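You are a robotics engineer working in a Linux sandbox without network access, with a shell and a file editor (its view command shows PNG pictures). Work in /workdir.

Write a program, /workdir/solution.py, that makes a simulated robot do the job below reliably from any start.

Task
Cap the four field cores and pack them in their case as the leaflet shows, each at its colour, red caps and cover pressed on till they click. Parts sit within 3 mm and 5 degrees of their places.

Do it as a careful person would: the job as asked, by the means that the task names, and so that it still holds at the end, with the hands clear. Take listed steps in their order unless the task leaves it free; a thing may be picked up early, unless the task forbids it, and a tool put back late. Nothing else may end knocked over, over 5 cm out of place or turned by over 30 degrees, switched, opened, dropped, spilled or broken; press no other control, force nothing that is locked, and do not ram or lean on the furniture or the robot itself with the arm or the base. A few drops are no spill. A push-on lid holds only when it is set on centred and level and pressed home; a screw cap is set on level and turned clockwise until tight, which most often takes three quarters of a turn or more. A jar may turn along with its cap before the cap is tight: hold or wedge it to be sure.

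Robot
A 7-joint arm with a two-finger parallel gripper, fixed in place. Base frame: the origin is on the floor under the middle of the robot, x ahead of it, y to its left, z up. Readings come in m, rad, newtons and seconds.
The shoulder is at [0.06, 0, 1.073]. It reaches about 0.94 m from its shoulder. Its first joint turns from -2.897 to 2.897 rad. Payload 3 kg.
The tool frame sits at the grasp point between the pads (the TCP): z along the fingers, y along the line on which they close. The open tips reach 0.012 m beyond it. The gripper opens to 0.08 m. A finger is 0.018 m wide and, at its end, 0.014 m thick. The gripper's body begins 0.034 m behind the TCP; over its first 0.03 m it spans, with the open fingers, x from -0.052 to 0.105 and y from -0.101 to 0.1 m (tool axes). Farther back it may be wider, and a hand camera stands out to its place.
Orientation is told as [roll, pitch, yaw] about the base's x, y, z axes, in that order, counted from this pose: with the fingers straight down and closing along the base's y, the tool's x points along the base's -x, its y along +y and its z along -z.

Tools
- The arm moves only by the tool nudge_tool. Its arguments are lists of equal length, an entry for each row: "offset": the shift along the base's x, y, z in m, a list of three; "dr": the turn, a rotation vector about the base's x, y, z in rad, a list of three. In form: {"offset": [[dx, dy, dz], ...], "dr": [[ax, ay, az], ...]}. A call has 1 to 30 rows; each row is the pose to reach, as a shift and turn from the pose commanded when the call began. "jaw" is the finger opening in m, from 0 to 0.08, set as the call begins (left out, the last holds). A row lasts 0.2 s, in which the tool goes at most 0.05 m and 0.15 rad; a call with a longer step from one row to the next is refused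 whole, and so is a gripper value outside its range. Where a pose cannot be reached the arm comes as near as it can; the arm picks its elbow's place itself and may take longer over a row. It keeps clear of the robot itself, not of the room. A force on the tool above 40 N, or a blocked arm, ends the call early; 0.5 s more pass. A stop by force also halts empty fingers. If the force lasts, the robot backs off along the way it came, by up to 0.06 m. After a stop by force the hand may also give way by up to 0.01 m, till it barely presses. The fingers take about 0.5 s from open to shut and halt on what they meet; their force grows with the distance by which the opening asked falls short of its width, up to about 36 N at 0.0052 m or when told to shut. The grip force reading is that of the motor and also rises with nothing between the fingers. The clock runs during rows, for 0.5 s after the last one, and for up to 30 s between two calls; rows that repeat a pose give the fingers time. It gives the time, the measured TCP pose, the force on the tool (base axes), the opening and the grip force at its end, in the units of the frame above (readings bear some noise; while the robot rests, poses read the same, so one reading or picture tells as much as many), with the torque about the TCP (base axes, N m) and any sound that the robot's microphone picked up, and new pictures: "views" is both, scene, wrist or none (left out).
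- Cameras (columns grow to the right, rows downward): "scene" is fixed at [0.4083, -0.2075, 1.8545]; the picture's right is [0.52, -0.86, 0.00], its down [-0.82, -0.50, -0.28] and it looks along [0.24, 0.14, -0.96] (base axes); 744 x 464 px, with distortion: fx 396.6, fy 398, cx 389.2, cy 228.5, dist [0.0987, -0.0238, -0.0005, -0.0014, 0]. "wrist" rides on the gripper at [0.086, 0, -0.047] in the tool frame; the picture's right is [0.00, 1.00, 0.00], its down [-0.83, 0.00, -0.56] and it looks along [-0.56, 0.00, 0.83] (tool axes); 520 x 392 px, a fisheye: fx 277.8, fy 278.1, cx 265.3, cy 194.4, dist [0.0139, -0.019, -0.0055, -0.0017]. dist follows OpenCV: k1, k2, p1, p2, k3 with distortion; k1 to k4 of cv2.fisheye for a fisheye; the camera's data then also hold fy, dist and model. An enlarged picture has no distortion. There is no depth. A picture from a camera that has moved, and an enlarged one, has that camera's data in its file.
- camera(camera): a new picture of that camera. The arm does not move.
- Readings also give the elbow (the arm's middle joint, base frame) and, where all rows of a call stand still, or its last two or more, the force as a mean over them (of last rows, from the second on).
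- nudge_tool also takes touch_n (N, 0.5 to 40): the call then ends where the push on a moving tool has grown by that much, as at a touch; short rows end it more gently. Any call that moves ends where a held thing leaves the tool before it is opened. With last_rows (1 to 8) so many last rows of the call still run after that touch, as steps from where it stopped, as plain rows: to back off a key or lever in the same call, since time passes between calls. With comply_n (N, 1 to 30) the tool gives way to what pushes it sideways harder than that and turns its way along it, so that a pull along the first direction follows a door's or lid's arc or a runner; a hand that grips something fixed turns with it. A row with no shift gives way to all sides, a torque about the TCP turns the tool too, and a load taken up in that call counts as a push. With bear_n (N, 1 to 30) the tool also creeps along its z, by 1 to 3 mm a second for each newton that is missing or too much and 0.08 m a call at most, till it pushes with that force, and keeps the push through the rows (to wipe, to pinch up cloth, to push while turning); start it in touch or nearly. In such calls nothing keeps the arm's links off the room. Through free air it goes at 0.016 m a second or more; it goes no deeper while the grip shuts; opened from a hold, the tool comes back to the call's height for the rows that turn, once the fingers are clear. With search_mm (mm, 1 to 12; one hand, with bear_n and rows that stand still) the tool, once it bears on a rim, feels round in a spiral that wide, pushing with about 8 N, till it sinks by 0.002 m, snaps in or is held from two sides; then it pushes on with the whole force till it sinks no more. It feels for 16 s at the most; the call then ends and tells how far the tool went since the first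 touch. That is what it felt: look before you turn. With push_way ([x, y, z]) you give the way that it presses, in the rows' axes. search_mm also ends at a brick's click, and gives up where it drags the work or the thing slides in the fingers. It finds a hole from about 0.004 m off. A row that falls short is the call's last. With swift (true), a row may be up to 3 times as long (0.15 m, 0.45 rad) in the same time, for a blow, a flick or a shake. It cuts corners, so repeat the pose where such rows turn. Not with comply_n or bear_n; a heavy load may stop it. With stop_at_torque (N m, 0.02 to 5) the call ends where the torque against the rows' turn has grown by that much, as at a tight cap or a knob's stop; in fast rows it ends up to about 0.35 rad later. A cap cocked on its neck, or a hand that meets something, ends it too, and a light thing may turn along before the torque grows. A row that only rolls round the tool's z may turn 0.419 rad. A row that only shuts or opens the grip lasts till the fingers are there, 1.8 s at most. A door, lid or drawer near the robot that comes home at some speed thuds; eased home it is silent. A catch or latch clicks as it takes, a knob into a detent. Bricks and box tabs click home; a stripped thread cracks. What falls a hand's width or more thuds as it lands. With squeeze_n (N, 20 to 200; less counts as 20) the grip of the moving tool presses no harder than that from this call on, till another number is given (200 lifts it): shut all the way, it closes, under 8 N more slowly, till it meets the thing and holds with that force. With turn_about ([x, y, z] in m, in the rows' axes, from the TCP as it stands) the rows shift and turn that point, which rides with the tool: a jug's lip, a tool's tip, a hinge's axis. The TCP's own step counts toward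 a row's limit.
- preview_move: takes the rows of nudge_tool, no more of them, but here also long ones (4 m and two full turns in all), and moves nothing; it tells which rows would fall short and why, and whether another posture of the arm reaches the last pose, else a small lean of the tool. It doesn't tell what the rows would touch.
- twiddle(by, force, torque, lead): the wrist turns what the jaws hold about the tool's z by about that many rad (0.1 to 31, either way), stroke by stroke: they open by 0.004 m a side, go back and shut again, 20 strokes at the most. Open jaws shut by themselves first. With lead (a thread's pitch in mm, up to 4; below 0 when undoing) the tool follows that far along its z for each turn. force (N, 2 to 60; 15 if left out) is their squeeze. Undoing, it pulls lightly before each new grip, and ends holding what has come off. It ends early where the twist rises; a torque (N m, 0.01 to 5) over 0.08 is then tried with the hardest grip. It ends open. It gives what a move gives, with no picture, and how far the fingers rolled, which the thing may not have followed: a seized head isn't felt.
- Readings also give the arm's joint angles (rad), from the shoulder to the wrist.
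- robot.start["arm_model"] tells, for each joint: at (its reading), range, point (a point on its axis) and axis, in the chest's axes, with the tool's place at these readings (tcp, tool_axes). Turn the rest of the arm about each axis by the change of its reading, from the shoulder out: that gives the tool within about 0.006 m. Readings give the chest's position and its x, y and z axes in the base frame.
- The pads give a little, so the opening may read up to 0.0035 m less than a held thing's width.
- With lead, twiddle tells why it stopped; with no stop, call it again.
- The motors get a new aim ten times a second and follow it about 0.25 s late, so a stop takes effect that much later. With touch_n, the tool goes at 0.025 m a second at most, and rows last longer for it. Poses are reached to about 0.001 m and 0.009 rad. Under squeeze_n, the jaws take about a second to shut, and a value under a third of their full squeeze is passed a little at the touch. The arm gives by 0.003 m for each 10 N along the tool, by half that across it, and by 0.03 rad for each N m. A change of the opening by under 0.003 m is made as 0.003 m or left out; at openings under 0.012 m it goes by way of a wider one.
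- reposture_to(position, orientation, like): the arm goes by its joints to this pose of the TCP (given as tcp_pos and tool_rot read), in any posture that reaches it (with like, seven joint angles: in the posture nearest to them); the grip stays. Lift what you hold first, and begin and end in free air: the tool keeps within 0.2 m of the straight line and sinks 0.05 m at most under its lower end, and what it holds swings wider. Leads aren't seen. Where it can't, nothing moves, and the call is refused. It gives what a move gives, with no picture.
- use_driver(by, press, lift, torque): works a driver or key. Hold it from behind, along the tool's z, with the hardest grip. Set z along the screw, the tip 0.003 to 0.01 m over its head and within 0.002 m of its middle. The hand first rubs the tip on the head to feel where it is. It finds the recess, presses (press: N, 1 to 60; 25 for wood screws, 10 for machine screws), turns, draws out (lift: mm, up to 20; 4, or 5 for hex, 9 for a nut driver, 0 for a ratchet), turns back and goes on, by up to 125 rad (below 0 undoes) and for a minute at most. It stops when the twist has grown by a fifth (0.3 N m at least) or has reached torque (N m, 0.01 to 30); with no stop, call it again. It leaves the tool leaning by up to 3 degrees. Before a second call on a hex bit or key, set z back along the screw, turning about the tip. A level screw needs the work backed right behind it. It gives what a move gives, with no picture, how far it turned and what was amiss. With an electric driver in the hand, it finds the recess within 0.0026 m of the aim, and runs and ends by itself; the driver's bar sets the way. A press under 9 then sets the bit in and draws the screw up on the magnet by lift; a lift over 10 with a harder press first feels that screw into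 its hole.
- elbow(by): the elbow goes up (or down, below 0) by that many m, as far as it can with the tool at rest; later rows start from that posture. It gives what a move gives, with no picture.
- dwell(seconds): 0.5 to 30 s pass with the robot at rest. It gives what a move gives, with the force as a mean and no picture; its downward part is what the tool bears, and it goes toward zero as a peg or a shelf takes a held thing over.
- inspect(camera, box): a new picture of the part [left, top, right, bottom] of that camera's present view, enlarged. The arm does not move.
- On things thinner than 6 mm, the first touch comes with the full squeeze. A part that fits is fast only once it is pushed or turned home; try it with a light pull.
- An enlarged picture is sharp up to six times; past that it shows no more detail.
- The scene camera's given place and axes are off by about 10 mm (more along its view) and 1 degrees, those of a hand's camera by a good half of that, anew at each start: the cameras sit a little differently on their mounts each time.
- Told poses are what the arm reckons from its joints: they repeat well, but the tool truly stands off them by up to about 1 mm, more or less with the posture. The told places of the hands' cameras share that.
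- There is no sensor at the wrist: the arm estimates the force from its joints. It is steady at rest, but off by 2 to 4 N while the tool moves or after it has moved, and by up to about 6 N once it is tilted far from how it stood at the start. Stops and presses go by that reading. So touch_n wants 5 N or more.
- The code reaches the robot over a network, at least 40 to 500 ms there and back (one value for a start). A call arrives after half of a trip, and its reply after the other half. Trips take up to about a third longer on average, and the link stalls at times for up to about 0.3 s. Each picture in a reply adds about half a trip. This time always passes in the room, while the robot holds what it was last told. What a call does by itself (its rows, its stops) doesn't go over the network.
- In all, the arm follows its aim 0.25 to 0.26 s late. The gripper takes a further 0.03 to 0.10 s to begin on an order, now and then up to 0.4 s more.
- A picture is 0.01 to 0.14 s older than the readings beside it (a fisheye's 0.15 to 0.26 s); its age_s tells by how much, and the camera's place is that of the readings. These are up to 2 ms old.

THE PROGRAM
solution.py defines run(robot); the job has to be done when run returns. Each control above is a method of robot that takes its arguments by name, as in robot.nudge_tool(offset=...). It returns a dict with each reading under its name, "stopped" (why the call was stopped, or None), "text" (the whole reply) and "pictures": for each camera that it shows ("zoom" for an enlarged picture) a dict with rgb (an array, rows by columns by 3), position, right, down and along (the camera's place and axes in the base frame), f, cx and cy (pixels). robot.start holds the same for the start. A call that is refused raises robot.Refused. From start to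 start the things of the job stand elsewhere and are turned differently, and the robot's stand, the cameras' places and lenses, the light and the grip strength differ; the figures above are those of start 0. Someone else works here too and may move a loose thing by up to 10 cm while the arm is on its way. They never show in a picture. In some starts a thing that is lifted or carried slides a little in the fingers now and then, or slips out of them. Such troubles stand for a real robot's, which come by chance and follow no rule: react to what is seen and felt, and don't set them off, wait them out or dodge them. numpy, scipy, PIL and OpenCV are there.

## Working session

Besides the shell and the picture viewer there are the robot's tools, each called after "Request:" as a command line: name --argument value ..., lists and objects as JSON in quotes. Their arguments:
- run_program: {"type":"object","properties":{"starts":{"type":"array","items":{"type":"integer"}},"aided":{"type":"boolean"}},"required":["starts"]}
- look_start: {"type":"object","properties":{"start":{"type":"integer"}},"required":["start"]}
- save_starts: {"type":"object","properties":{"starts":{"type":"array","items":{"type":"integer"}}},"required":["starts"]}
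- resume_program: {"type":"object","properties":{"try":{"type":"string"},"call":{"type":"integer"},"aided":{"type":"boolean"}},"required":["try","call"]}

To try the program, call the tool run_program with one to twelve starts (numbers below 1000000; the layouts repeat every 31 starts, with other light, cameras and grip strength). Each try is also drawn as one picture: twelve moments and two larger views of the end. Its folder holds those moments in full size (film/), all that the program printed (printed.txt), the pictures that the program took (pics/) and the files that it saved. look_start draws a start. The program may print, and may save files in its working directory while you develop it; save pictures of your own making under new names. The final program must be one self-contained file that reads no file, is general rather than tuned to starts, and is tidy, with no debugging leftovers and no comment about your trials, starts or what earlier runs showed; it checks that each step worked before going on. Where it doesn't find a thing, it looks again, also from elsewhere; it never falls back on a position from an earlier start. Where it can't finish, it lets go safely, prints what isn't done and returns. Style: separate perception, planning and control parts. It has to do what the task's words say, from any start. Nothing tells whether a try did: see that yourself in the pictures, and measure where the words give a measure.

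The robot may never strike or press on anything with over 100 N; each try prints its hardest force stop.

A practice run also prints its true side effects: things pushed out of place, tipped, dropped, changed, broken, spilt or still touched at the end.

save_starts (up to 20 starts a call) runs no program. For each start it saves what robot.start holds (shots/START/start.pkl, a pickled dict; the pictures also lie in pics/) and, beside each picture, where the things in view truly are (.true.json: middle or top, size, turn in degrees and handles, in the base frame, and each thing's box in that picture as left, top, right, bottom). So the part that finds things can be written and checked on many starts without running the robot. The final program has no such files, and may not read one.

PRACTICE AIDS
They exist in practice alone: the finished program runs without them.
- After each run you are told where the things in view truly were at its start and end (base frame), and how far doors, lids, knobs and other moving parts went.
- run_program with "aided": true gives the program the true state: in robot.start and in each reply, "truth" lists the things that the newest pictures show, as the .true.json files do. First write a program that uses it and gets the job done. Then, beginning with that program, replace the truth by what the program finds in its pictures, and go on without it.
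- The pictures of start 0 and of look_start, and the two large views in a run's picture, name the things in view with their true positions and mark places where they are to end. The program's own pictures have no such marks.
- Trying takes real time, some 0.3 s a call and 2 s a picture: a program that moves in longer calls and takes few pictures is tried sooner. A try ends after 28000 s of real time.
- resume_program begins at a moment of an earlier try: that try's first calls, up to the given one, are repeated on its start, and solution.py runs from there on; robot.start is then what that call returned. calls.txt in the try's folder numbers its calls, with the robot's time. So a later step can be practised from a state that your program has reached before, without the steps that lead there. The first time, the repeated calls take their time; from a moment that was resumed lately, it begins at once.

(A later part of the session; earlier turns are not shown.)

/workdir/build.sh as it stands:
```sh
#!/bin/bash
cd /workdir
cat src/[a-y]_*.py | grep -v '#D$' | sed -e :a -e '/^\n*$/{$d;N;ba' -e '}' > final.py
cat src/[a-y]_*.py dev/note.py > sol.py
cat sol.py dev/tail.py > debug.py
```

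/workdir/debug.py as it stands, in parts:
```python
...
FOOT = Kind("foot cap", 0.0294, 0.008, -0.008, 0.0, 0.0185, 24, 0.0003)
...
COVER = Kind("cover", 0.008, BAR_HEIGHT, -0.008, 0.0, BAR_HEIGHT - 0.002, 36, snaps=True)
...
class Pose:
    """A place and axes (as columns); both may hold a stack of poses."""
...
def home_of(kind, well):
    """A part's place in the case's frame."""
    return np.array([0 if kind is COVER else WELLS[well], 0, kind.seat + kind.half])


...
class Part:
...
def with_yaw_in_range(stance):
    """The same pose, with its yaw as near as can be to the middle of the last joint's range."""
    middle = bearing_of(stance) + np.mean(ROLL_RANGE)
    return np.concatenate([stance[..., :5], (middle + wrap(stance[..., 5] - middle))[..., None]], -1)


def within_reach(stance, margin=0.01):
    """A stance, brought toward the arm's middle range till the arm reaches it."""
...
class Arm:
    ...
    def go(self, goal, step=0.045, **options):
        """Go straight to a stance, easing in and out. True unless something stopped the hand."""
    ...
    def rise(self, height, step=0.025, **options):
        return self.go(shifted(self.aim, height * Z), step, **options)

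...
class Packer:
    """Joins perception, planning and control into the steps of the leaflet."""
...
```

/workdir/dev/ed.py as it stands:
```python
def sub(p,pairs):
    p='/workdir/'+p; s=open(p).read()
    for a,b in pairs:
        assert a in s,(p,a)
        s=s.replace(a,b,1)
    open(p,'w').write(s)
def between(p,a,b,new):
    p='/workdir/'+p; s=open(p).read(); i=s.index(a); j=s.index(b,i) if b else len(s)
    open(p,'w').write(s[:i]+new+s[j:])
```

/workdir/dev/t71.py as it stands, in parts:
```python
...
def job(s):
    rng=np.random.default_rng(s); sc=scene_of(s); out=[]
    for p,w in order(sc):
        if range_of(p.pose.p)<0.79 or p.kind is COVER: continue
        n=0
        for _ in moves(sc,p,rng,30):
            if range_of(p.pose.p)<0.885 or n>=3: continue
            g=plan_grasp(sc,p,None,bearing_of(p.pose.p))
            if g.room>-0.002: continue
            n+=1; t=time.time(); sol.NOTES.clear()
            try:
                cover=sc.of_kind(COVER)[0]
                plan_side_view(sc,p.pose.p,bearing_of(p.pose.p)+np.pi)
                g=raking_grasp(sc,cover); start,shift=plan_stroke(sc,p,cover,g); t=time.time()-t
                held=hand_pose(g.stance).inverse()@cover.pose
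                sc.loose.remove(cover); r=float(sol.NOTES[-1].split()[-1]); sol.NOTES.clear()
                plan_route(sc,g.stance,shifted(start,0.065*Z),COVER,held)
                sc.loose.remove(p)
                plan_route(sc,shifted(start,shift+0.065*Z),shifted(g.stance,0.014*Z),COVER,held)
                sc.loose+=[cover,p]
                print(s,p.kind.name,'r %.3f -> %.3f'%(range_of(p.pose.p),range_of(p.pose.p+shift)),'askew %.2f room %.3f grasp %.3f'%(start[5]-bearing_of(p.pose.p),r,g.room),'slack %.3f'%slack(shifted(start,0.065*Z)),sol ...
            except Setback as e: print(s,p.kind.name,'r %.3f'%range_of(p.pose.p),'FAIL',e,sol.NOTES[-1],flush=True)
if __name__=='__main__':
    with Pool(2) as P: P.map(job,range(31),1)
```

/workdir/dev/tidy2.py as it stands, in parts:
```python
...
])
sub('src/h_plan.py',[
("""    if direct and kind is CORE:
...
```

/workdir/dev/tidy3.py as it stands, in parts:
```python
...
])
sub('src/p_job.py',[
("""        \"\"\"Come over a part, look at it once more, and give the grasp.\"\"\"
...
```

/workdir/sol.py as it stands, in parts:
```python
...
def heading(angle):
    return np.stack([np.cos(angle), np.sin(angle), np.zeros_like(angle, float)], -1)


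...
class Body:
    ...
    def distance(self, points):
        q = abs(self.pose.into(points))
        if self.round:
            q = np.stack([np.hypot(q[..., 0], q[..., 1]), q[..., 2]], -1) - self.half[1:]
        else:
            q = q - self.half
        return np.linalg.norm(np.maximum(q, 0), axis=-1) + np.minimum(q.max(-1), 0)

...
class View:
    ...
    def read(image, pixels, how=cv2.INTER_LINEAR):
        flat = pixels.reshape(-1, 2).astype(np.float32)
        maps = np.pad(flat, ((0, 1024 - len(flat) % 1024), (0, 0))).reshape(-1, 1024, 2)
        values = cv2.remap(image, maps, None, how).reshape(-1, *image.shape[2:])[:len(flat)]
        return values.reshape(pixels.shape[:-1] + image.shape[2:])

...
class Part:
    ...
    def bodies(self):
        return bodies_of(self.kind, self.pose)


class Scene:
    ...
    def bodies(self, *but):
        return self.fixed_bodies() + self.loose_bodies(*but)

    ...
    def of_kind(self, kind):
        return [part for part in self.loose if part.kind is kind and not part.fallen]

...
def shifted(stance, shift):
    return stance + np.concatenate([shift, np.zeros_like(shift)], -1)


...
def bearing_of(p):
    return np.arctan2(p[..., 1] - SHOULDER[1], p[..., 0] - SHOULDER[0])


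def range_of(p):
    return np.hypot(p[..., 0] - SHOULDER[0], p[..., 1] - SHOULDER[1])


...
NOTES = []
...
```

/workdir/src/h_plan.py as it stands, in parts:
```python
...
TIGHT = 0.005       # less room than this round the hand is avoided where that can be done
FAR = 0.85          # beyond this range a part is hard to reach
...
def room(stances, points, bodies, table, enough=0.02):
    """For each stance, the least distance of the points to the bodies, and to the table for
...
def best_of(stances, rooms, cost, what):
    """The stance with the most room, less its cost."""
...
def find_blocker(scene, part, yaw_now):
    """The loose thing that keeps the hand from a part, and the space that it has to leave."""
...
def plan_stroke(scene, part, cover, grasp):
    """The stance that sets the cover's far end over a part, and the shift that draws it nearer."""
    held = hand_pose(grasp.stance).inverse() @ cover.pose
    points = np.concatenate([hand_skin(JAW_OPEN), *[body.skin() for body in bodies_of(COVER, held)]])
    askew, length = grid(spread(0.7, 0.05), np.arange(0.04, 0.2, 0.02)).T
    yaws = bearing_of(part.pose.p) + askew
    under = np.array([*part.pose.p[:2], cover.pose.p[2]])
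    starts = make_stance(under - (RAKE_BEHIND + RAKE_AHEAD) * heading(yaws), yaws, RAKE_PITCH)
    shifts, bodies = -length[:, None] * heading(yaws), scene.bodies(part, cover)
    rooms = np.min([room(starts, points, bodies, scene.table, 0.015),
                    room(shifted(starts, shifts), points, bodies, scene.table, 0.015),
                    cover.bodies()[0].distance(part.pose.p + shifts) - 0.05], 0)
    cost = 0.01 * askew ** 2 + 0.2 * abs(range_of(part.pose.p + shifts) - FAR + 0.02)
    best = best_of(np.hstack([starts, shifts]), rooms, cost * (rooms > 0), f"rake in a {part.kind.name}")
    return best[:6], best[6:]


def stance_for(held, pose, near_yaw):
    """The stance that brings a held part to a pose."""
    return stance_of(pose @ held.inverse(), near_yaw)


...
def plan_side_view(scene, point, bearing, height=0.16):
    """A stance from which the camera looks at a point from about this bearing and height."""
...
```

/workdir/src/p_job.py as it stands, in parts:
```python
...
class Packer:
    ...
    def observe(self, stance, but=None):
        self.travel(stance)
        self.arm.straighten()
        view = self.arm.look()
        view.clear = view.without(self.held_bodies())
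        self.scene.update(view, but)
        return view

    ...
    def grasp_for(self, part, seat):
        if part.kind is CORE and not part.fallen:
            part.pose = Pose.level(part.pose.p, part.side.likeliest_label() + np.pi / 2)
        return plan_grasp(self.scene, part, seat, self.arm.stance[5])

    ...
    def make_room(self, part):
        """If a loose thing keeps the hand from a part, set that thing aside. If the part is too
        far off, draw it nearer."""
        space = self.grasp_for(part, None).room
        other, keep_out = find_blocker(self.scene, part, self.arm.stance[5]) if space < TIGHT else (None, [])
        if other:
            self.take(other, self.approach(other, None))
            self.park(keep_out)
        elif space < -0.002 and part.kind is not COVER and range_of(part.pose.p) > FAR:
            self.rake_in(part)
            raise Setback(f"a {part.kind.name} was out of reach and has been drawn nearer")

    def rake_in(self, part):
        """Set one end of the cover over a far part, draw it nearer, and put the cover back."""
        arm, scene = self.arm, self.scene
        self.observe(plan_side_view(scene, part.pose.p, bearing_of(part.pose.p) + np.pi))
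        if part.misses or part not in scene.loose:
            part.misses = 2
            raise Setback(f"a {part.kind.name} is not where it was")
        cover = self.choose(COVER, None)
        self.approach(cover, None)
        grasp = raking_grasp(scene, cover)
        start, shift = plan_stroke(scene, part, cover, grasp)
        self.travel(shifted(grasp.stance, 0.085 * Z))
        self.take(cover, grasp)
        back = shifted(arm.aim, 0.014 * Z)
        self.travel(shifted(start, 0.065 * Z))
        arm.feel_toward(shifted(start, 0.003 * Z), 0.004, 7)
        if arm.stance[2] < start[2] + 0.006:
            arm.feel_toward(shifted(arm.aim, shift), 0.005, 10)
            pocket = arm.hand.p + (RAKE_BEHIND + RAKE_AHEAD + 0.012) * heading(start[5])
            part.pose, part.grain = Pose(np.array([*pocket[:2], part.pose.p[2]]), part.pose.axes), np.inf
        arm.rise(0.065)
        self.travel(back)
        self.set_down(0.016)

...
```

```bash
cd /workdir/dev && python - <<'E'
from ed import *
between('src/h_plan.py','''    rooms = np.min([room(starts, points, bodies, scene.table, 0.015),''','''def stance_for(held''','''    rooms = np.min([room(starts, points, bodies, scene.table),
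                    room(shifted(starts, shifts), points, bodies, scene.table),
                    cover.bodies()[0].distance(part.pose.p + shifts) - 0.04], 0) - TIGHT
    cost = 0.01 * askew ** 2 + 0.2 * abs(range_of(part.pose.p + shifts) - FAR + 0.02) - (rooms > 0)
    best = best_of(np.hstack([starts, shifts]), rooms, cost, f"rake in a {part.kind.name}")
    return best[:6], best[6:]


''')
sub('src/p_job.py',[
('''        space = self.grasp_for(part, None).room
        other, keep_out = find_blocker(self.scene, part, self.arm.stance[5]) if space < TIGHT else (None, [])
''','''        space = self.grasp_for(part, None).room
        if space >= TIGHT:
            return
        other, keep_out = find_blocker(self.scene, part, self.arm.stance[5])
'''),
('''        self.observe(plan_side_view(scene, part.pose.p, bearing_of(part.pose.p) + np.pi))
''','''        inward = bearing_of(part.pose.p) + np.pi
        self.observe(plan_side_view(scene, part.pose.p + 0.07 * heading(inward), inward))
''')])
E
cd .. && ./build.sh; python dev/lint.py; cd dev; sed -i 's/plan_side_view(sc,p.pose.p,bearing_of(p.pose.p)+np.pi)/plan_side_view(sc,p.pose.p-0.07*heading(bearing_of(p.pose.p)),bearing_of(p.pose.p)+np.pi)/' t71.py
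python - <<'E'
s=open('t71.py').read()
s=s.replace("            try:\n                cover","            rest=[q for q in sc.of_kind(p.kind) if q is not p]; sc.loose=[q for q in sc.loose if q not in rest]\n            try:\n                cover").replace("sol.NOTES[-1],flush=True)\n","sol.NOTES[-1],flush=True)\n            sc.loose+=rest\n")
open('t71.py','w').write(s)
E
OMP_NUM_THREADS=1 OPENBLAS_NUM_THREADS=1 timeout 570 python t71.py > /tmp/o.txt; wc -l /tmp/o.txt; grep -v "room 0.01" /tmp/o.txt | cut -c1-200; awk '$5>0.95' /tmp/o.txt | cut -c1-160
```

```text
unused def run
83 /tmp/o.txt
3 foot cap r 0.908 -> 0.834 askew -0.70 room 0.001 grasp 0.020 slack 0.035 ['route 0.02 0.891 3', 'route 0.0184 0.891 2'] 0.4s
16 red cap r 0.915 -> 0.839 askew 0.30 room 0.009 grasp 0.020 slack 0.071 ['route 0.0192 0.951 3', 'route 0.02 0.921 2'] 0.5s
16 red cap r 0.909 -> 0.832 askew 0.25 room -0.002 grasp 0.020 slack 0.080 ['route 0.0199 0.971 3', 'route 0.02 0.921 2'] 0.5s
16 red cap r 0.905 FAIL there is no room to rake in a red cap best rake in a red cap [ 0.7462  0.3256  0.826   0.1173 -0.1861  0.5622 -0.0677 -0.0426 -0.    ] -0.0054
26 red cap r 0.942 -> 0.822 askew 0.50 room 0.009 grasp 0.020 slack 0.027 ['route 0.02 0.921 2', 'route 0.02 0.921 2'] 0.5s
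26 red cap r 0.916 -> 0.827 askew 0.45 room -0.002 grasp 0.020 slack 0.057 ['route 0.0191 0.921 2', 'route 0.02 0.921 2'] 0.6s
26 red cap r 0.946 FAIL there is no room to rake in a red cap best rake in a red cap [ 0.8307  0.2838  0.826   0.1774 -0.1301  0.9382 -0.0828 -0.1129 -0.    ] -0.007
0 foot cap r 0.968 -> 0.838 askew -0.35 room 0.015 grasp 0.020 slack 0.014 ['route 0.02 0.891 3', 'route 0.0183 0.891 2'] 0.3s
0 foot cap r 0.958 -> 0.844 askew -0.30 room 0.015 grasp 0.020 slack 0.029 ['route 0.02 0.891 2', 'route 0.0189 0.891 2'] 0.3s
3 red cap r 0.954 -> 0.835 askew 0.05 room 0.015 grasp 0.020 slack 0.042 ['route 0.02 0.931 3', 'route 0.02 0.931 2'] 0.3s
11 red cap r 0.972 -> 0.832 askew 0.00 room 0.015 grasp 0.020 slack 0.025 ['route 0.02 0.931 3', 'route 0.0192 0.921 2'] 0.2s
23 red cap r 0.957 -> 0.837 askew 0.00 room 0.015 grasp 0.020 slack 0.040 ['route 0.02 0.911 2', 'route 0.0194 0.921 2'] 0.2s
26 foot cap r 0.952 -> 0.852 askew -0.05 room 0.015 grasp 0.020 slack 0.044 ['route 0.0184 0.891 3', 'route 0.02 0.891 3'] 0.2s
29 red cap r 0.968 -> 0.830 askew 0.15 room 0.015 grasp 0.020 slack 0.026 ['route 0.0187 0.921 3', 'route 0.02 0.921 2'] 0.3s
30 foot cap r 0.952 -> 0.833 askew -0.10 room 0.015 grasp 0.020 slack 0.043 ['route 0.02 0.891 3', 'route 0.02 0.901 2'] 0.3s
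```

```bash
cd /workdir && cp final.py solution.py && cat dev/tail.py | head -50
```

```text
import pickle, time, traceback
_run = run
class Spy:
    def __init__(s, r): s.r = r; s.start = r.start; s.Refused = r.Refused; s.log = []; s.n = 0; s.last = r.start
    def __getattr__(s, k):
        def f(**kw):
            x = getattr(s.r, k)(**kw); s.n += 1
            if 'tcp_pos' in x: s.last = x
            opts = {a: b for a, b in kw.items() if a not in ('offset', 'dr', 'camera', 'push_way')}
            if k == 'nudge_tool':
                note(f"#{s.n} t{x['time']:.0f}", len(kw['offset']), opts, '->', x['tcp_pos'], np.round(x['tool_rot'], 3), 'w', x['width'], 'F', np.round(x['wrist_force'], 0), 'q', np.round(x['joint angles'], 2), x.get('heard') or '', x['stopped'] or '', x.get('out of reach, approached as far as the arm can') or '')
            elif k in ('elbow', 'reposture_to'):
                note(f"#{s.n}", k, '->', x['tcp_pos'], np.round(x['tool_rot'], 3), 'q', np.round(x['joint angles'], 2), x['stopped'] or '')
            else:
                note(f"#{s.n}", k, 'pic', len(s.log), x.get('heard') or '')
            if x.get('pictures'):
                p = dict(list(x['pictures'].values())[0]); p['rgb'] = cv2.imencode('.png', p['rgb'])[1]
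                s.log.append(dict(pic=p, hand=(ARMS[0].hand.p, ARMS[0].hand.axes), width=ARMS[0].width, mount=ARMS[0].mount, n=s.n, truth=x.get('truth')))
            return x
        return f
ARMS = []
_init = Arm.__init__
def _spy_init(self, robot): _init(self, robot); ARMS[:] = [self]
Arm.__init__ = _spy_init
def run(robot):
    spy = Spy(robot); t0 = time.process_time()
    try: _run(spy)
    except Exception: note(traceback.format_exc()); print(traceback.format_exc()[-600:])
    note('cpu', time.process_time() - t0, 'MB', __import__('resource').getrusage(0).ru_maxrss >> 10)
    open('notes.txt', 'w').write('\n'.join(NOTES))
    pickle.dump(spy.log, open('log.pkl', 'wb'))
```

Request:
run_program --starts '[186]'

```text
start 186: the program ran to its end; ended at 698 s after 357 calls; force stops 0; side effects: none; picture: runs/043_start186/film.png
truly, at the start (base frame, m): foot cap middle [0.636, 0.27, 0.748], turned 54.0 degrees; field core middle [0.493, 0.338, 0.765], turned 28.0 degrees; foot cap middle [0.591, 0.377, 0.748], turned 29.0 degrees; field core middle [0.535, -0.21, 0.765], turned -133.0 degrees; foot cap middle [0.791, 0.239, 0.748], turned -110.0 degrees; field core middle [0.498, -0.364, 0.765], turned -119.0 degrees; foot cap middle [0.876, 0.332, 0.748], turned -29.0 degrees; field core middle [0.536, 0.227, 0.765], turned 66.0 degrees; top cap middle [0.633, -0.245, 0.746], turned 30.0 degrees; top cap middle [0.647, -0.424, 0.746], turned -52.0 degrees; top cap middle [0.813, -0.242, 0.746], turned -81.0 degrees; top cap middle [0.79, -0.386, 0.746], turned 70.0 degrees; case cover middle [0.779, 0.001, 0.786], turned -91.0 degrees
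truly, at the end (base frame, m): foot cap middle [0.656, -0.134, 0.764], turned -29.0 degrees; field core middle [0.657, 0.094, 0.784], turned -90.0 degrees; foot cap middle [0.656, -0.058, 0.764], turned 51.0 degrees; field core middle [0.657, 0.019, 0.784], turned -90.0 degrees; foot cap middle [0.656, 0.019, 0.764], turned 48.0 degrees; field core middle [0.657, -0.058, 0.784], turned -90.0 degrees; foot cap middle [0.656, 0.094, 0.764], turned -157.0 degrees; field core middle [0.657, -0.134, 0.784], turned -90.0 degrees; top cap middle [0.657, -0.134, 0.806], turned 180.0 degrees; top cap middle [0.657, -0.058, 0.806], turned -53.0 degrees; top cap middle [0.657, 0.019, 0.806], turned -80.0 degrees; top cap middle [0.657, 0.094, 0.806], turned 32.0 degrees; case cover middle [0.655, -0.02, 0.803], turned -90.0 degrees; core case middle [0.649, -0.02, 0.752], turned -90.0 degrees; leaflet middle [1.008, 0.004, 0.873], turned -89.0 degrees
The case is packed.
```

```bash
cd /workdir && cat > dev/tail_rake.py <<'E'

_set_up = Packer.set_up
def set_up_(self):
    self.arm.aim = self.arm.stance = with_yaw_in_range(self.arm.stance)
    self.arm.rise(0.08); self.arm.go(within_reach(shifted(self.arm.aim * (1, 1, 1, 0, 0, 1), -0.15 * heading(bearing_of(self.arm.aim)))))
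    _set_up(self)
    for w in (3, 2, 1): self.scene.seated.append(Part(FOOT, Pose(home_of(FOOT, w)), well=w))
Packer.set_up = set_up_
E
cat debug.py dev/tail_rake.py > solution.py
```

```text
(no output)
```

Request:
resume_program --try "042_start186" --call 118

```text
start 186: the program ran to its end; ended at 941 s after 337 calls; force stops 0; side effects: none; picture: runs/044_start186/film.png
truly, at the start (base frame, m): foot cap middle [0.636, 0.27, 0.748], turned 54.0 degrees; field core middle [0.493, 0.338, 0.765], turned 28.0 degrees; foot cap middle [0.591, 0.377, 0.748], turned 29.0 degrees; field core middle [0.535, -0.21, 0.765], turned -133.0 degrees; foot cap middle [0.791, 0.239, 0.748], turned -110.0 degrees; field core middle [0.498, -0.364, 0.765], turned -119.0 degrees; foot cap middle [0.876, 0.332, 0.748], turned -29.0 degrees; field core middle [0.536, 0.227, 0.765], turned 66.0 degrees; top cap middle [0.633, -0.245, 0.746], turned 30.0 degrees; top cap middle [0.647, -0.424, 0.746], turned -52.0 degrees; top cap middle [0.813, -0.242, 0.746], turned -81.0 degrees; top cap middle [0.79, -0.386, 0.746], turned 70.0 degrees; case cover middle [0.779, 0.001, 0.786], turned -91.0 degrees
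truly, at the end (base frame, m): foot cap middle [0.656, -0.134, 0.764], turned -30.0 degrees; field core middle [0.655, 0.094, 0.784], turned -90.0 degrees; foot cap middle [0.656, -0.057, 0.764], turned 50.0 degrees; field core middle [0.656, 0.018, 0.784], turned -90.0 degrees; foot cap middle [0.656, 0.018, 0.764], turned 48.0 degrees; field core middle [0.657, -0.057, 0.784], turned -91.0 degrees; foot cap middle [0.655, 0.094, 0.764], turned 22.0 degrees; field core middle [0.657, -0.134, 0.784], turned -91.0 degrees; top cap middle [0.657, -0.134, 0.806], turned 59.0 degrees; top cap middle [0.657, -0.057, 0.806], turned -53.0 degrees; top cap middle [0.656, 0.018, 0.806], turned -80.0 degrees; top cap middle [0.655, 0.094, 0.806], turned 10.0 degrees; case cover middle [0.655, -0.02, 0.803], turned -90.0 degrees; core case middle [0.649, -0.02, 0.752], turned -90.0 degrees; leaflet middle [1.008, 0.004, 0.873], turned -89.0 degrees
Trying again: a foot cap was out of reach and has been drawn nearer.
The case is packed.
```

```bash
cd /workdir && cp final.py solution.py; grep -n "rake" runs/044_start186/notes.txt | cut -c1-200; n=$(grep -n "cover as a rake" runs/044_start186/notes.txt | head -1 | cut -d: -f1); sed -n "$((n-12)),$((n+50))p" runs/044_start186/notes.txt | grep -v "^face\|^confirm" | cut -c1-230
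```

```text
428:best take the cover as a rake [ 0.778  -0.0299  0.8268  0.2199 -0.0058  1.5442] 0.02
429:best rake in a foot cap [ 0.8236  0.3157  0.8268 -0.0169 -0.2194 -0.0768 -0.1396  0.0107 -0.    ] 0.015
grasp cover [ 0.7788  0.0002  0.8248 -0.      0.      1.5464] 0.02 False
route 0.02 0.9098 2
#40 t374 2 {} -> [0.8316 0.2237 0.9093] [ 0.    -0.004 -0.077] w 0.0799 F [-1.  2.  1.] q [ 0.24  1.16  0.12  0.65 -0.11  1.33  0.39]   
#41 t378 19 {} -> [0.7786 0.0006 0.9103] [ 0.    -0.002  1.543] w 0.0799 F [1. 3. 1.] q [-0.32  0.74  0.42  1.46 -0.33  1.01 -1.37]   
#42 camera pic 17 
case [-0.     -0.0001 -0.0002] -0.0006 0.7056 180
grasp cover [ 0.7788  0.0001  0.8248 -0.      0.      1.5442] 0.02 False
best take the cover as a rake [ 0.778  -0.0299  0.8268  0.2199 -0.0058  1.5442] 0.02
best rake in a foot cap [ 0.8236  0.3157  0.8268 -0.0169 -0.2194 -0.0768 -0.1396  0.0107 -0.    ] 0.015
route 0.02 0.9118 2
#43 t381 2 {} -> [0.7786 0.0007 0.9111] [ 0.    -0.002  1.543] w 0.0799 F [0. 2. 0.] q [-0.32  0.74  0.42  1.46 -0.32  1.01 -1.37]   
#44 t382 4 {} -> [ 0.7784 -0.0299  0.9126] [-0.007 -0.216  1.546] w 0.0799 F [ 1.  1. -0.] q [-0.48  0.77  0.51  1.46 -0.16  1.   -1.55]   
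#45 t384 3 {'jaw': 0.038} -> [ 0.7782 -0.0296  0.8584] [ 0.005 -0.222  1.544] w 0.045 F [-1.  1.  1.] q [-0.46  0.86  0.49  1.45 -0.18  0.93 -1.56]   
#46 inspect pic 18 
loose cover [-0.0001 -0.0007 -0.    ] 0.9412 102
#47 t387 9 {'touch_n': 7} -> [ 0.7779 -0.0306  0.8267] [ 0.005 -0.222  1.544] w 0.0382 F [-2.  1. -0.] q [-0.45  0.91  0.47  1.44 -0.19  0.88 -1.56]   
#48 t389 4 {'jaw': 0.0, 'squeeze_n': 36} -> [ 0.7779 -0.0307  0.8269] [ 0.003 -0.222  1.546] w 0.0158 F [-2.  2. -0.] q [-0.45  0.91  0.47  1.45 -0.19  0.88 -1.56]   
took [-0.0294 -0.0001  0.0068] 0.0158
route 0.0192 0.9118 3
#49 t391 5 {} -> [ 0.7773 -0.0308  0.9122] [ 0.    -0.218  1.546] w 0.0158 F [ 0.  0. -4.] q [-0.48  0.77  0.51  1.46 -0.15  1.   -1.56]   
#50 t394 12 {} -> [0.7024 0.1236 0.9112] [-0.002 -0.154  0.74 ] w 0.0158 F [-1. -0. -4.] q [-0.16  0.48  0.35  1.91 -0.13  0.65 -0.49]   
#51 t397 12 {} -> [0.8232 0.316  0.9115] [-0.002 -0.218 -0.073] w 0.0158 F [-1.  1. -4.] q [ 0.37  1.03  0.07  0.93 -0.2   1.    0.57]   
#52 t398 2 {} -> [0.8231 0.3157 0.8922] [-0.002 -0.218 -0.073] w 0.0158 F [-1.  1. -4.] q [ 0.37  1.05  0.07  0.93 -0.2   0.97  0.57]   
#53 t402 17 {'touch_n': 7} -> [0.8234 0.3162 0.8296] [-0.002 -0.218 -0.073] w 0.0158 F [-1.  1. -2.] q [ 0.38  1.16  0.06  0.9  -0.2   0.9   0.58]   
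#54 t409 29 {'touch_n': 10} -> [0.6844 0.3268 0.8302] [-0.002 -0.218 -0.073] w 0.0158 F [-0.  1. -4.] q [ 0.44  0.72  0.06  1.72 -0.3   0.54  0.8 ]   
#55 t411 5 {} -> [0.684  0.3263 0.8944] [-0.002 -0.218 -0.075] w 0.0158 F [-2.  1. -5.] q [ 0.43  0.6   0.08  1.73 -0.27  0.64  0.76]   
route 0.02 0.8947 2
#56 t416 22 {} -> [ 0.7783 -0.0316  0.8946] [-0.002 -0.22   1.543] w 0.0158 F [-1.  3. -4.] q [-0.48  0.8   0.51  1.46 -0.16  0.98 -1.55]   
#57 t418 4 {} -> [ 0.778  -0.0305  0.8401] [ 0.    -0.22   1.543] w 0.0158 F [-0.  0. -6.] q [-0.46  0.88  0.48  1.46 -0.19  0.89 -1.56]   
#58 t421 10 {'touch_n': 5} -> [ 0.7781 -0.0304  0.8267] [ 0.    -0.225  1.543] w 0.0158 F [-0.  0. -0.] q [-0.45  0.91  0.48  1.45 -0.19  0.87 -1.56]  stopped in row 10: the force on the tool changed by as much as was asked; the c
#59 t422 4 {'jaw': 0.024} -> [ 0.7781 -0.0304  0.8267] [ 0.    -0.223  1.543] w 0.0238 F [0. 1. 0.] q [-0.45  0.91  0.48  1.45 -0.19  0.88 -1.56]   
#60 t424 4 {} -> [ 0.778  -0.0306  0.8613] [ 0.    -0.225  1.543] w 0.0238 F [-1.  0. -1.] q [-0.46  0.85  0.49  1.46 -0.17  0.92 -1.56]   
#61 t426 3 {'jaw': 0.08} -> [ 0.7781 -0.0308  0.8918] [ 0.002 -0.222  1.543] w 0.0799 F [ 0.  2. -0.] q [-0.47  0.8   0.5   1.46 -0.16  0.97 -1.55]   
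SETBACK a foot cap was out of reach and has been drawn nearer
grasp foot cap [ 0.8419  0.3147  0.7578  0.225  -0.2681  0.6981] 0.0176 False
grasp foot cap [ 0.8419  0.3147  0.7578  0.225  -0.2681  0.6981] 0.0176 False
route 0.02 0.8917 2
#62 t430 13 {} -> [0.8414 0.3151 0.8915] [ 0.    -0.349  0.696] w 0.0799 F [-1.  1. -1.] q [ 0.22  1.05  0.26  1.02 -0.14  0.76 -0.3 ]   
#63 t432 4 {} -> [0.8419 0.3151 0.8204] [ 0.    -0.349  0.696] w 0.0799 F [-1.  1. -0.] q [ 0.23  1.19  0.25  0.96 -0.14  0.69 -0.31]   
#64 camera pic 19 
case [0. 0. 0.] 0. 0. 0
grasp foot cap [ 0.8449  0.3164  0.7578  0.175  -0.3031  0.5236] 0.0176 False
route 0.02 0.8203 2
#65 t436 4 {} -> [0.8449 0.3165 0.8204] [ 0.004 -0.349  0.518] w 0.0799 F [-3.  0.  0.] q [ 0.28  1.19  0.17  0.94 -0.14  0.68 -0.11]   
#66 t438 3 {'jaw': 0.08} -> [0.8449 0.3165 0.7895] [ 0.004 -0.349  0.52 ] w 0.0799 F [-2.  0.  0.] q [ 0.29  1.26  0.17  0.89 -0.14  0.66 -0.11]   
#67 inspect pic 20 
loose foot cap [0.0004 0.0004 0.    ] 1. 88
#68 t441 9 {'touch_n': 7} -> [0.8455 0.3165 0.7576] [ 0.004 -0.349  0.52 ] w 0.0799 F [-1.  1.  0.] q [ 0.3   1.36  0.16  0.79 -0.14  0.66 -0.12]   
#69 t443 4 {'jaw': 0.0, 'squeeze_n': 24} -> [0.8455 0.3165 0.7577] [ 0.004 -0.349  0.52 ] w 0.0583 F [-1.  1.  1.] q [ 0.3   1.36  0.16  0.79 -0.14  0.66 -0.12]   
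took [0.0031 0.0003 0.0084] 0.0583
SETBACK a foot cap has to be taken anew
```

View /workdir/runs/044_start186/film.png

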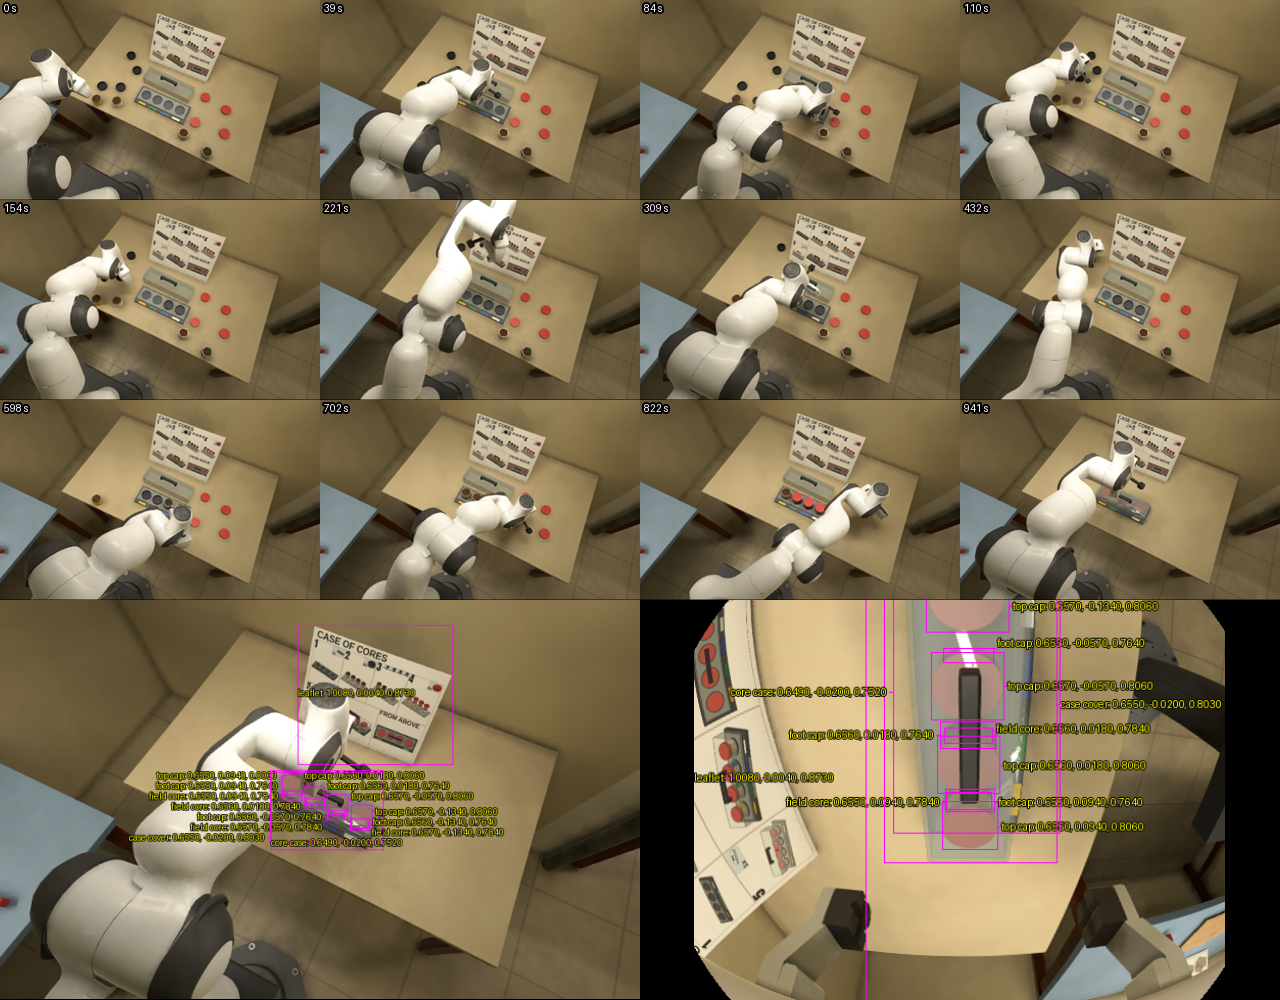

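```bash
cd /workdir/dev && python - <<'E'
from ed import *
sub('src/p_job.py',[('was out of reach and has been drawn nearer','was out of reach')])
E
cd .. && ./build.sh && cat > dev/tail_far.py <<'E'

_plan_grasp = plan_grasp
def plan_grasp(scene, part, *a):
    g = _plan_grasp(scene, part, *a)
    if part.kind is not COVER and range_of(part.pose.p) > 0.862: g.room = -1
    return g
E
cat debug.py dev/tail_far.py > solution.py
```

```text
(no output)
```

Request:
run_program --starts '[26,30,23,11]' --aided true

```text
start 26: the program ran to its end; ended at 919 s after 437 calls; force stops 1, the hardest at 40 N; side effects: none; picture: runs/045_start26/film.png
truly, at the start (base frame, m): foot cap middle [0.379, 0.547, 0.748], turned -82.0 degrees; field core middle [0.25, 0.573, 0.765], turned -103.0 degrees; foot cap middle [0.326, 0.653, 0.748], turned 103.0 degrees; field core middle [0.695, 0.127, 0.765], turned -30.0 degrees; foot cap middle [0.471, 0.642, 0.748], turned 73.0 degrees; field core middle [0.794, 0.048, 0.765], turned 147.0 degrees; foot cap middle [0.519, 0.741, 0.748], turned 30.0 degrees; field core middle [0.325, 0.449, 0.765], turned 31.0 degrees; top cap middle [0.613, 0.208, 0.746], turned 26.0 degrees; top cap middle [0.736, 0.232, 0.746], turned -132.0 degrees; top cap middle [0.842, 0.34, 0.746], turned 53.0 degrees; top cap middle [0.874, 0.129, 0.746], turned 153.0 degrees; case cover middle [0.683, 0.507, 0.786], turned -47.0 degrees; core case middle [0.579, 0.409, 0.752], turned -45.0 degrees
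truly, at the end (base frame, m): foot cap middle [0.665, 0.334, 0.764], turned -146.0 degrees; field core middle [0.503, 0.496, 0.784], turned -45.0 degrees; foot cap middle [0.612, 0.388, 0.764], turned 66.0 degrees; field core middle [0.558, 0.442, 0.784], turned -43.0 degrees; foot cap middle [0.557, 0.442, 0.764], turned 96.0 degrees; field core middle [0.612, 0.388, 0.784], turned -47.0 degrees; foot cap middle [0.503, 0.496, 0.764], turned 134.0 degrees; field core middle [0.665, 0.334, 0.784], turned -44.0 degrees; top cap middle [0.665, 0.334, 0.806], turned 118.0 degrees; top cap middle [0.612, 0.388, 0.806], turned -162.0 degrees; top cap middle [0.503, 0.496, 0.806], turned -9.0 degrees; top cap middle [0.558, 0.442, 0.806], turned 118.0 degrees; case cover middle [0.584, 0.414, 0.803], turned -45.0 degrees; core case middle [0.58, 0.41, 0.752], turned -45.0 degrees; leaflet middle [0.894, 0.587, 0.873], turned -37.0 degrees
Trying again: a foot cap was out of reach.
Trying again: a foot cap slipped out of the fingers.
Trying again: a red cap slipped out of the fingers.
The case is packed.

start 30: the program ran to its end; ended at 812 s after 455 calls; force stops 0; side effects: none; picture: runs/045_start30/film.png
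truly, at the start (base frame, m): foot cap middle [0.353, 0.578, 0.748], turned -27.0 degrees; field core middle [0.188, 0.667, 0.765], turned -114.0 degrees; foot cap middle [0.305, 0.706, 0.748], turned -75.0 degrees; field core middle [0.662, 0.184, 0.765], turned -88.0 degrees; foot cap middle [0.444, 0.683, 0.748], turned -74.0 degrees; field core middle [0.804, 0.118, 0.765], turned 91.0 degrees; foot cap middle [0.411, 0.811, 0.748], turned -138.0 degrees; field core middle [0.331, 0.456, 0.765], turned 114.0 degrees; top cap middle [0.704, 0.29, 0.746], turned -40.0 degrees; top cap middle [0.769, 0.229, 0.746], turned 39.0 degrees; top cap middle [0.824, 0.373, 0.746], turned -139.0 degrees; top cap middle [0.885, 0.265, 0.746], turned 54.0 degrees; case cover middle [0.654, 0.535, 0.786], turned -51.0 degrees; core case middle [0.544, 0.445, 0.752], turned -45.0 degrees
truly, at the end (base frame, m): field core middle [0.468, 0.531, 0.784], turned -45.0 degrees; foot cap middle [0.576, 0.422, 0.764], turned -83.0 degrees; field core middle [0.522, 0.477, 0.784], turned -45.0 degrees; foot cap middle [0.522, 0.477, 0.764], turned -51.0 degrees; field core middle [0.576, 0.422, 0.784], turned -46.0 degrees; foot cap middle [0.468, 0.531, 0.764], turned -85.0 degrees; top cap middle [0.629, 0.37, 0.806], turned -16.0 degrees; top cap middle [0.576, 0.422, 0.806], turned 39.0 degrees; top cap middle [0.522, 0.477, 0.806], turned 169.0 degrees; top cap middle [0.468, 0.531, 0.806], turned -15.0 degrees; case cover middle [0.548, 0.449, 0.803], turned -45.0 degrees; core case middle [0.544, 0.445, 0.752], turned -45.0 degrees; leaflet middle [0.74, 0.746, 0.873], turned -40.0 degrees
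Trying again: a foot cap was out of reach.
Trying again: a red cap was out of reach.
Trying again: a cover slipped out of the fingers.
The case is packed.

start 23: the program ran to its end; ended at 650 s after 379 calls; force stops 0; side effects: none; picture: runs/045_start23/film.png
truly, at the start (base frame, m): foot cap middle [0.378, 0.591, 0.748], turned -49.0 degrees; field core middle [0.274, 0.637, 0.765], turned -51.0 degrees; foot cap middle [0.204, 0.732, 0.748], turned -176.0 degrees; field core middle [0.578, 0.255, 0.765], turned -51.0 degrees; foot cap middle [0.435, 0.664, 0.748], turned -55.0 degrees; field core middle [0.65, 0.175, 0.765], turned -78.0 degrees; foot cap middle [0.345, 0.716, 0.748], turned -130.0 degrees; field core middle [0.3, 0.552, 0.765], turned -63.0 degrees; top cap middle [0.687, 0.268, 0.746], turned 67.0 degrees; top cap middle [0.771, 0.204, 0.746], turned 12.0 degrees; top cap middle [0.8, 0.324, 0.746], turned 36.0 degrees; top cap middle [0.92, 0.184, 0.746], turned -159.0 degrees; case cover middle [0.636, 0.547, 0.786], turned -48.0 degrees
truly, at the end (base frame, m): foot cap middle [0.63, 0.369, 0.764], turned -79.0 degrees; field core middle [0.469, 0.531, 0.784], turned -44.0 degrees; foot cap middle [0.576, 0.424, 0.764], turned 162.0 degrees; field core middle [0.523, 0.477, 0.784], turned -45.0 degrees; foot cap middle [0.522, 0.477, 0.764], turned -39.0 degrees; field core middle [0.577, 0.424, 0.784], turned -45.0 degrees; foot cap middle [0.468, 0.53, 0.764], turned -91.0 degrees; top cap middle [0.63, 0.369, 0.806], turned 105.0 degrees; top cap middle [0.577, 0.424, 0.806], turned 8.0 degrees; top cap middle [0.523, 0.477, 0.806], turned 6.0 degrees; top cap middle [0.469, 0.531, 0.806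], turned 150.0 degrees; case cover middle [0.549, 0.45, 0.803], turned -45.0 degrees; core case middle [0.545, 0.445, 0.752], turned -45.0 degrees; leaflet middle [0.82, 0.691, 0.873], turned -47.0 degrees
Trying again: a red cap was out of reach.
The case is packed.

start 11: the program ran to its end; ended at 1138 s after 456 calls; force stops 0; side effects: none; picture: runs/045_start11/film.png
truly, at the start (base frame, m): foot cap middle [0.407, 0.499, 0.748], turned -43.0 degrees; field core middle [0.222, 0.455, 0.765], turned 84.0 degrees; foot cap middle [0.292, 0.611, 0.748], turned -70.0 degrees; field core middle [0.605, 0.113, 0.765], turned -39.0 degrees; foot cap middle [0.526, 0.609, 0.748], turned 110.0 degrees; field core middle [0.687, 0.022, 0.765], turned -51.0 degrees; foot cap middle [0.45, 0.68, 0.748], turned -35.0 degrees; field core middle [0.411, 0.318, 0.765], turned -26.0 degrees; top cap middle [0.719, 0.149, 0.746], turned 171.0 degrees; top cap middle [0.837, 0.042, 0.746], turned -163.0 degrees; top cap middle [0.83, 0.211, 0.746], turned 55.0 degrees; top cap middle [0.925, 0.144, 0.746], turned -46.0 degrees; case cover middle [0.668, 0.441, 0.786], turned -45.0 degrees
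truly, at the end (base frame, m): foot cap middle [0.665, 0.263, 0.764], turned -73.0 degrees; field core middle [0.503, 0.425, 0.784], turned -45.0 degrees; foot cap middle [0.611, 0.316, 0.764], turned -70.0 degrees; field core middle [0.557, 0.371, 0.784], turned -45.0 degrees; foot cap middle [0.556, 0.371, 0.764], turned -70.0 degrees; field core middle [0.611, 0.317, 0.784], turned -45.0 degrees; foot cap middle [0.503, 0.424, 0.764], turned -34.0 degrees; field core middle [0.665, 0.262, 0.784], turned -45.0 degrees; top cap middle [0.665, 0.262, 0.806], turned -144.0 degrees; top cap middle [0.611, 0.317, 0.806], turned -163.0 degrees; top cap middle [0.557, 0.371, 0.806], turned 48.0 degrees; top cap middle [0.503, 0.425, 0.806], turned -92.0 degrees; case cover middle [0.584, 0.343, 0.803], turned -45.0 degrees; core case middle [0.579, 0.339, 0.752], turned -45.0 degrees; leaflet middle [0.798, 0.596, 0.873], turned -53.0 degrees
Trying again: a core is not where it was.
Trying again: no fitting core is to be seen.
Trying again: a red cap was out of reach.
The case is packed.
```

```bash
cd /workdir && cp final.py solution.py; f=runs/045_start26/notes.txt; n=$(grep -n "stopped" $f | grep -v "as much as was asked" | head -1 | cut -d: -f1); echo $n; sed -n "$((n-45)),$((n+22))p" $f | grep -v "^face\|^confirm" | cut -c1-260
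```

```text
482
#93 t200 19 {} -> [0.6624 0.5292 0.9117] [-0.004 -0.22  -0.829] w 0.0799 F [ 0.  1. -1.] q [ 0.92  1.18 -0.39  0.66  0.14  1.34  1.56]   
#94 t201 3 {'jaw': 0.038} -> [0.6621 0.5291 0.8583] [ 0.    -0.224 -0.825] w 0.05 F [ 1. -0. -2.] q [ 0.95  1.24 -0.46  0.71  0.22  1.25  1.55]   
#95 inspect pic 24 
loose cover [-0.0005  0.0012  0.    ] 0.9533 150
#96 t204 9 {'touch_n': 7} -> [0.6614 0.5296 0.8273] [ 0.    -0.224 -0.825] w 0.0382 F [0. 1. 1.] q [ 0.94  1.3  -0.45  0.68  0.22  1.22  1.56]   
#97 t206 4 {'jaw': 0.0, 'squeeze_n': 36} -> [0.6613 0.5298 0.8274] [ 0.    -0.224 -0.825] w 0.0158 F [-1.  1.  2.] q [ 0.94  1.29 -0.45  0.68  0.22  1.22  1.56]   
took [-0.0293  0.0003  0.0074] 0.0158
route 0.02 0.8917 3
#98 t208 4 {} -> [0.6614 0.5301 0.8917] [ 0.    -0.215 -0.826] w 0.0158 F [ 0.  0. -6.] q [ 0.95  1.19 -0.45  0.7   0.21  1.3   1.54]   
#99 t211 13 {} -> [0.4845 0.5    0.8913] [ 0.002 -0.133  0.065] w 0.0158 F [ 1.  2. -6.] q [ 1.18  0.52 -0.32  1.88  0.09  0.67  0.78]   
#100 t215 13 {} -> [0.4354 0.6211 0.8919] [-0.004 -0.222  0.963] w 0.0158 F [ 0.  1. -5.] q [ 1.07  0.65 -0.04  1.67  0.01  0.6   0.06]   
#101 t219 17 {'touch_n': 7} -> [0.4354 0.6211 0.8291] [ 0.004 -0.221  0.97 ] w 0.0158 F [ 0.  1. -3.] q [ 1.08  0.76 -0.05  1.65  0.05  0.5   0.03]   
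#102 t222 9 {'touch_n': 10} -> [0.4127 0.5888 0.8296] [ 0.004 -0.22   0.97 ] w 0.0158 F [ 1.  0. -6.] q [ 1.08  0.66 -0.05  1.84  0.04  0.42  0.04]   
#103 t224 5 {} -> [0.4133 0.5886 0.8944] [ 0.004 -0.221  0.97 ] w 0.0158 F [ 2. -0. -5.] q [ 1.08  0.54 -0.05  1.85  0.03  0.53  0.04]   
route 0.0187 0.8946 3
#104 t227 13 {} -> [0.4728 0.4831 0.8943] [-0.002 -0.136  0.075] w 0.0158 F [-0.  2. -6.] q [ 1.17  0.47 -0.31  1.96  0.06  0.64  0.78]   
#105 t230 13 {} -> [0.6616 0.5299 0.8945] [ 0.005 -0.22  -0.829] w 0.0158 F [ 1.  0. -7.] q [ 0.96  1.18 -0.46  0.72  0.21  1.28  1.54]   
#106 t232 4 {} -> [0.6613 0.53   0.8412] [-0.002 -0.22  -0.827] w 0.0158 F [ 1.  0. -5.] q [ 0.94  1.26 -0.44  0.7   0.21  1.23  1.56]   
#107 t235 10 {'touch_n': 5} -> [0.6619 0.5303 0.8274] [ 0.    -0.225 -0.829] w 0.0158 F [ 0.  2. -5.] q [ 0.93  1.3  -0.44  0.66  0.21  1.23  1.57]  stopped in row 10: the force on the tool changed by as much as was asked; the commanded pose now lies on the ro
#108 t237 4 {'jaw': 0.024} -> [0.6611 0.5298 0.8274] [ 0.    -0.225 -0.829] w 0.0238 F [ 0.  1. -2.] q [ 0.94  1.29 -0.44  0.68  0.21  1.22  1.56]   
#109 t238 4 {} -> [0.6618 0.5301 0.8624] [ 0.    -0.225 -0.829] w 0.0238 F [-0.  1. -3.] q [ 0.95  1.23 -0.44  0.7   0.2   1.25  1.56]   
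#110 t240 3 {'jaw': 0.08} -> [0.6616 0.5297 0.8918] [-0.002 -0.225 -0.829] w 0.0799 F [-1.  1. -4.] q [ 0.95  1.2  -0.44  0.7   0.19  1.3   1.55]   
SETBACK a foot cap was out of reach
grasp foot cap [ 0.5024  0.7189  0.7577  0.225  -0.2681  0.6981] 0.0117 False
grasp foot cap [ 0.5024  0.7189  0.7577  0.225  -0.2681  0.6981] 0.0117 False
route 0.02 0.8923 2
#111 t248 22 {} -> [0.5024 0.7187 0.8926] [ 0.003 -0.347  0.693] w 0.0799 F [ 0.  0. -2.] q [ 1.11  1.05 -0.13  1.   -0.01  0.77  0.38]   
#112 t250 4 {} -> [0.5023 0.7192 0.8198] [ 0.    -0.348  0.698] w 0.0799 F [-0.  2. -2.] q [ 1.1   1.18 -0.13  0.94 -0.01  0.7   0.39]   
#113 camera pic 25 
case [0. 0. 0.] 0. 0. 0
grasp foot cap [ 0.5029  0.7209  0.7577  0.225  -0.2681  0.6981] 0.0128 False
#114 t254 3 {'jaw': 0.08} -> [0.5031 0.7206 0.79  ] [ 0.    -0.349  0.698] w 0.0799 F [ 2.  1. -3.] q [ 1.1   1.27 -0.12  0.86 -0.01  0.69  0.39]   
#115 inspect pic 26 
loose foot cap [0.0003 0.0005 0.    ] 1. 88
#116 t257 10 {'touch_n': 7} -> [0.5035 0.7208 0.7577] [ 0.    -0.347  0.698] w 0.0799 F [ 1.  1. -2.] q [ 1.09  1.37 -0.12  0.75 -0.02  0.69  0.4 ]   
#117 t260 4 {'jaw': 0.0, 'squeeze_n': 24} -> [0.5035 0.7209 0.7579] [ 0.    -0.349  0.698] w 0.0576 F [ 1.  1. -1.] q [ 1.09  1.37 -0.12  0.75 -0.01  0.69  0.4 ]   
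took [0.0031 0.0005 0.0087] 0.0576
SETBACK a foot cap has to be taken anew
best park [ 0.4735  0.6459  0.7579  0.1475 -0.3163  0.4362] 0.02
route 0.02 0.8219 2
#118 t261 4 {} -> [0.5032 0.7216 0.8218] [ 0.    -0.349  0.698] w 0.0392 F [ 0.  1. -2.] q [ 1.1   1.2  -0.12  0.91 -0.02  0.71  0.39]  stopped in row 4: the held thing left the tool; the commanded pose is now the measured one 
#119 t263 4 {'jaw': 0.08} -> [0.5031 0.7214 0.8218] [ 0.002 -0.349  0.698] w 0.0799 F [-0.  1. -1.] q [ 1.1   1.19 -0.12  0.92 -0.02  0.71  0.39]   
SETBACK a foot cap slipped out of the fingers
SETBACK a foot cap is astray
best look [ 0.5365  0.7735  0.8817  0.     -0.      4.1416] -1.
best look [ 0.4393  0.7072  0.8817  0.      0.     -0.2416] 0.02
route 0.02 0.8817 2
#120 t265 3 {} -> [0.5028 0.7216 0.8816] [ 0.    -0.349  0.698] w 0.0799 F [ 0.  2. -1.] q [ 1.1   1.08 -0.12  0.97 -0.03  0.77  0.38]   
#121 t269 15 {} -> [0.4395 0.7072 0.8817] [-0.004  0.002 -0.239] w 0.0799 F [-1.  0. -2.] q [ 1.14  1.18 -0.17  0.68  0.16  1.29  1.27]   
#122 camera pic 27 
case [-0.0007  0.0008 -0.0003] -0.0017 0.7467 150
best look [ 0.5178  0.6577  0.8817 -0.     -0.      2.2584] 0.02
route 0.02 0.8817 2
#123 t277 28 {} -> [0.5176 0.6577 0.8817] [0.002 0.004 2.26 ] w 0.0799 F [-0.  2. -2.] q [ 0.9   1.17  0.16  0.71 -0.15  1.28 -1.25]   
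```

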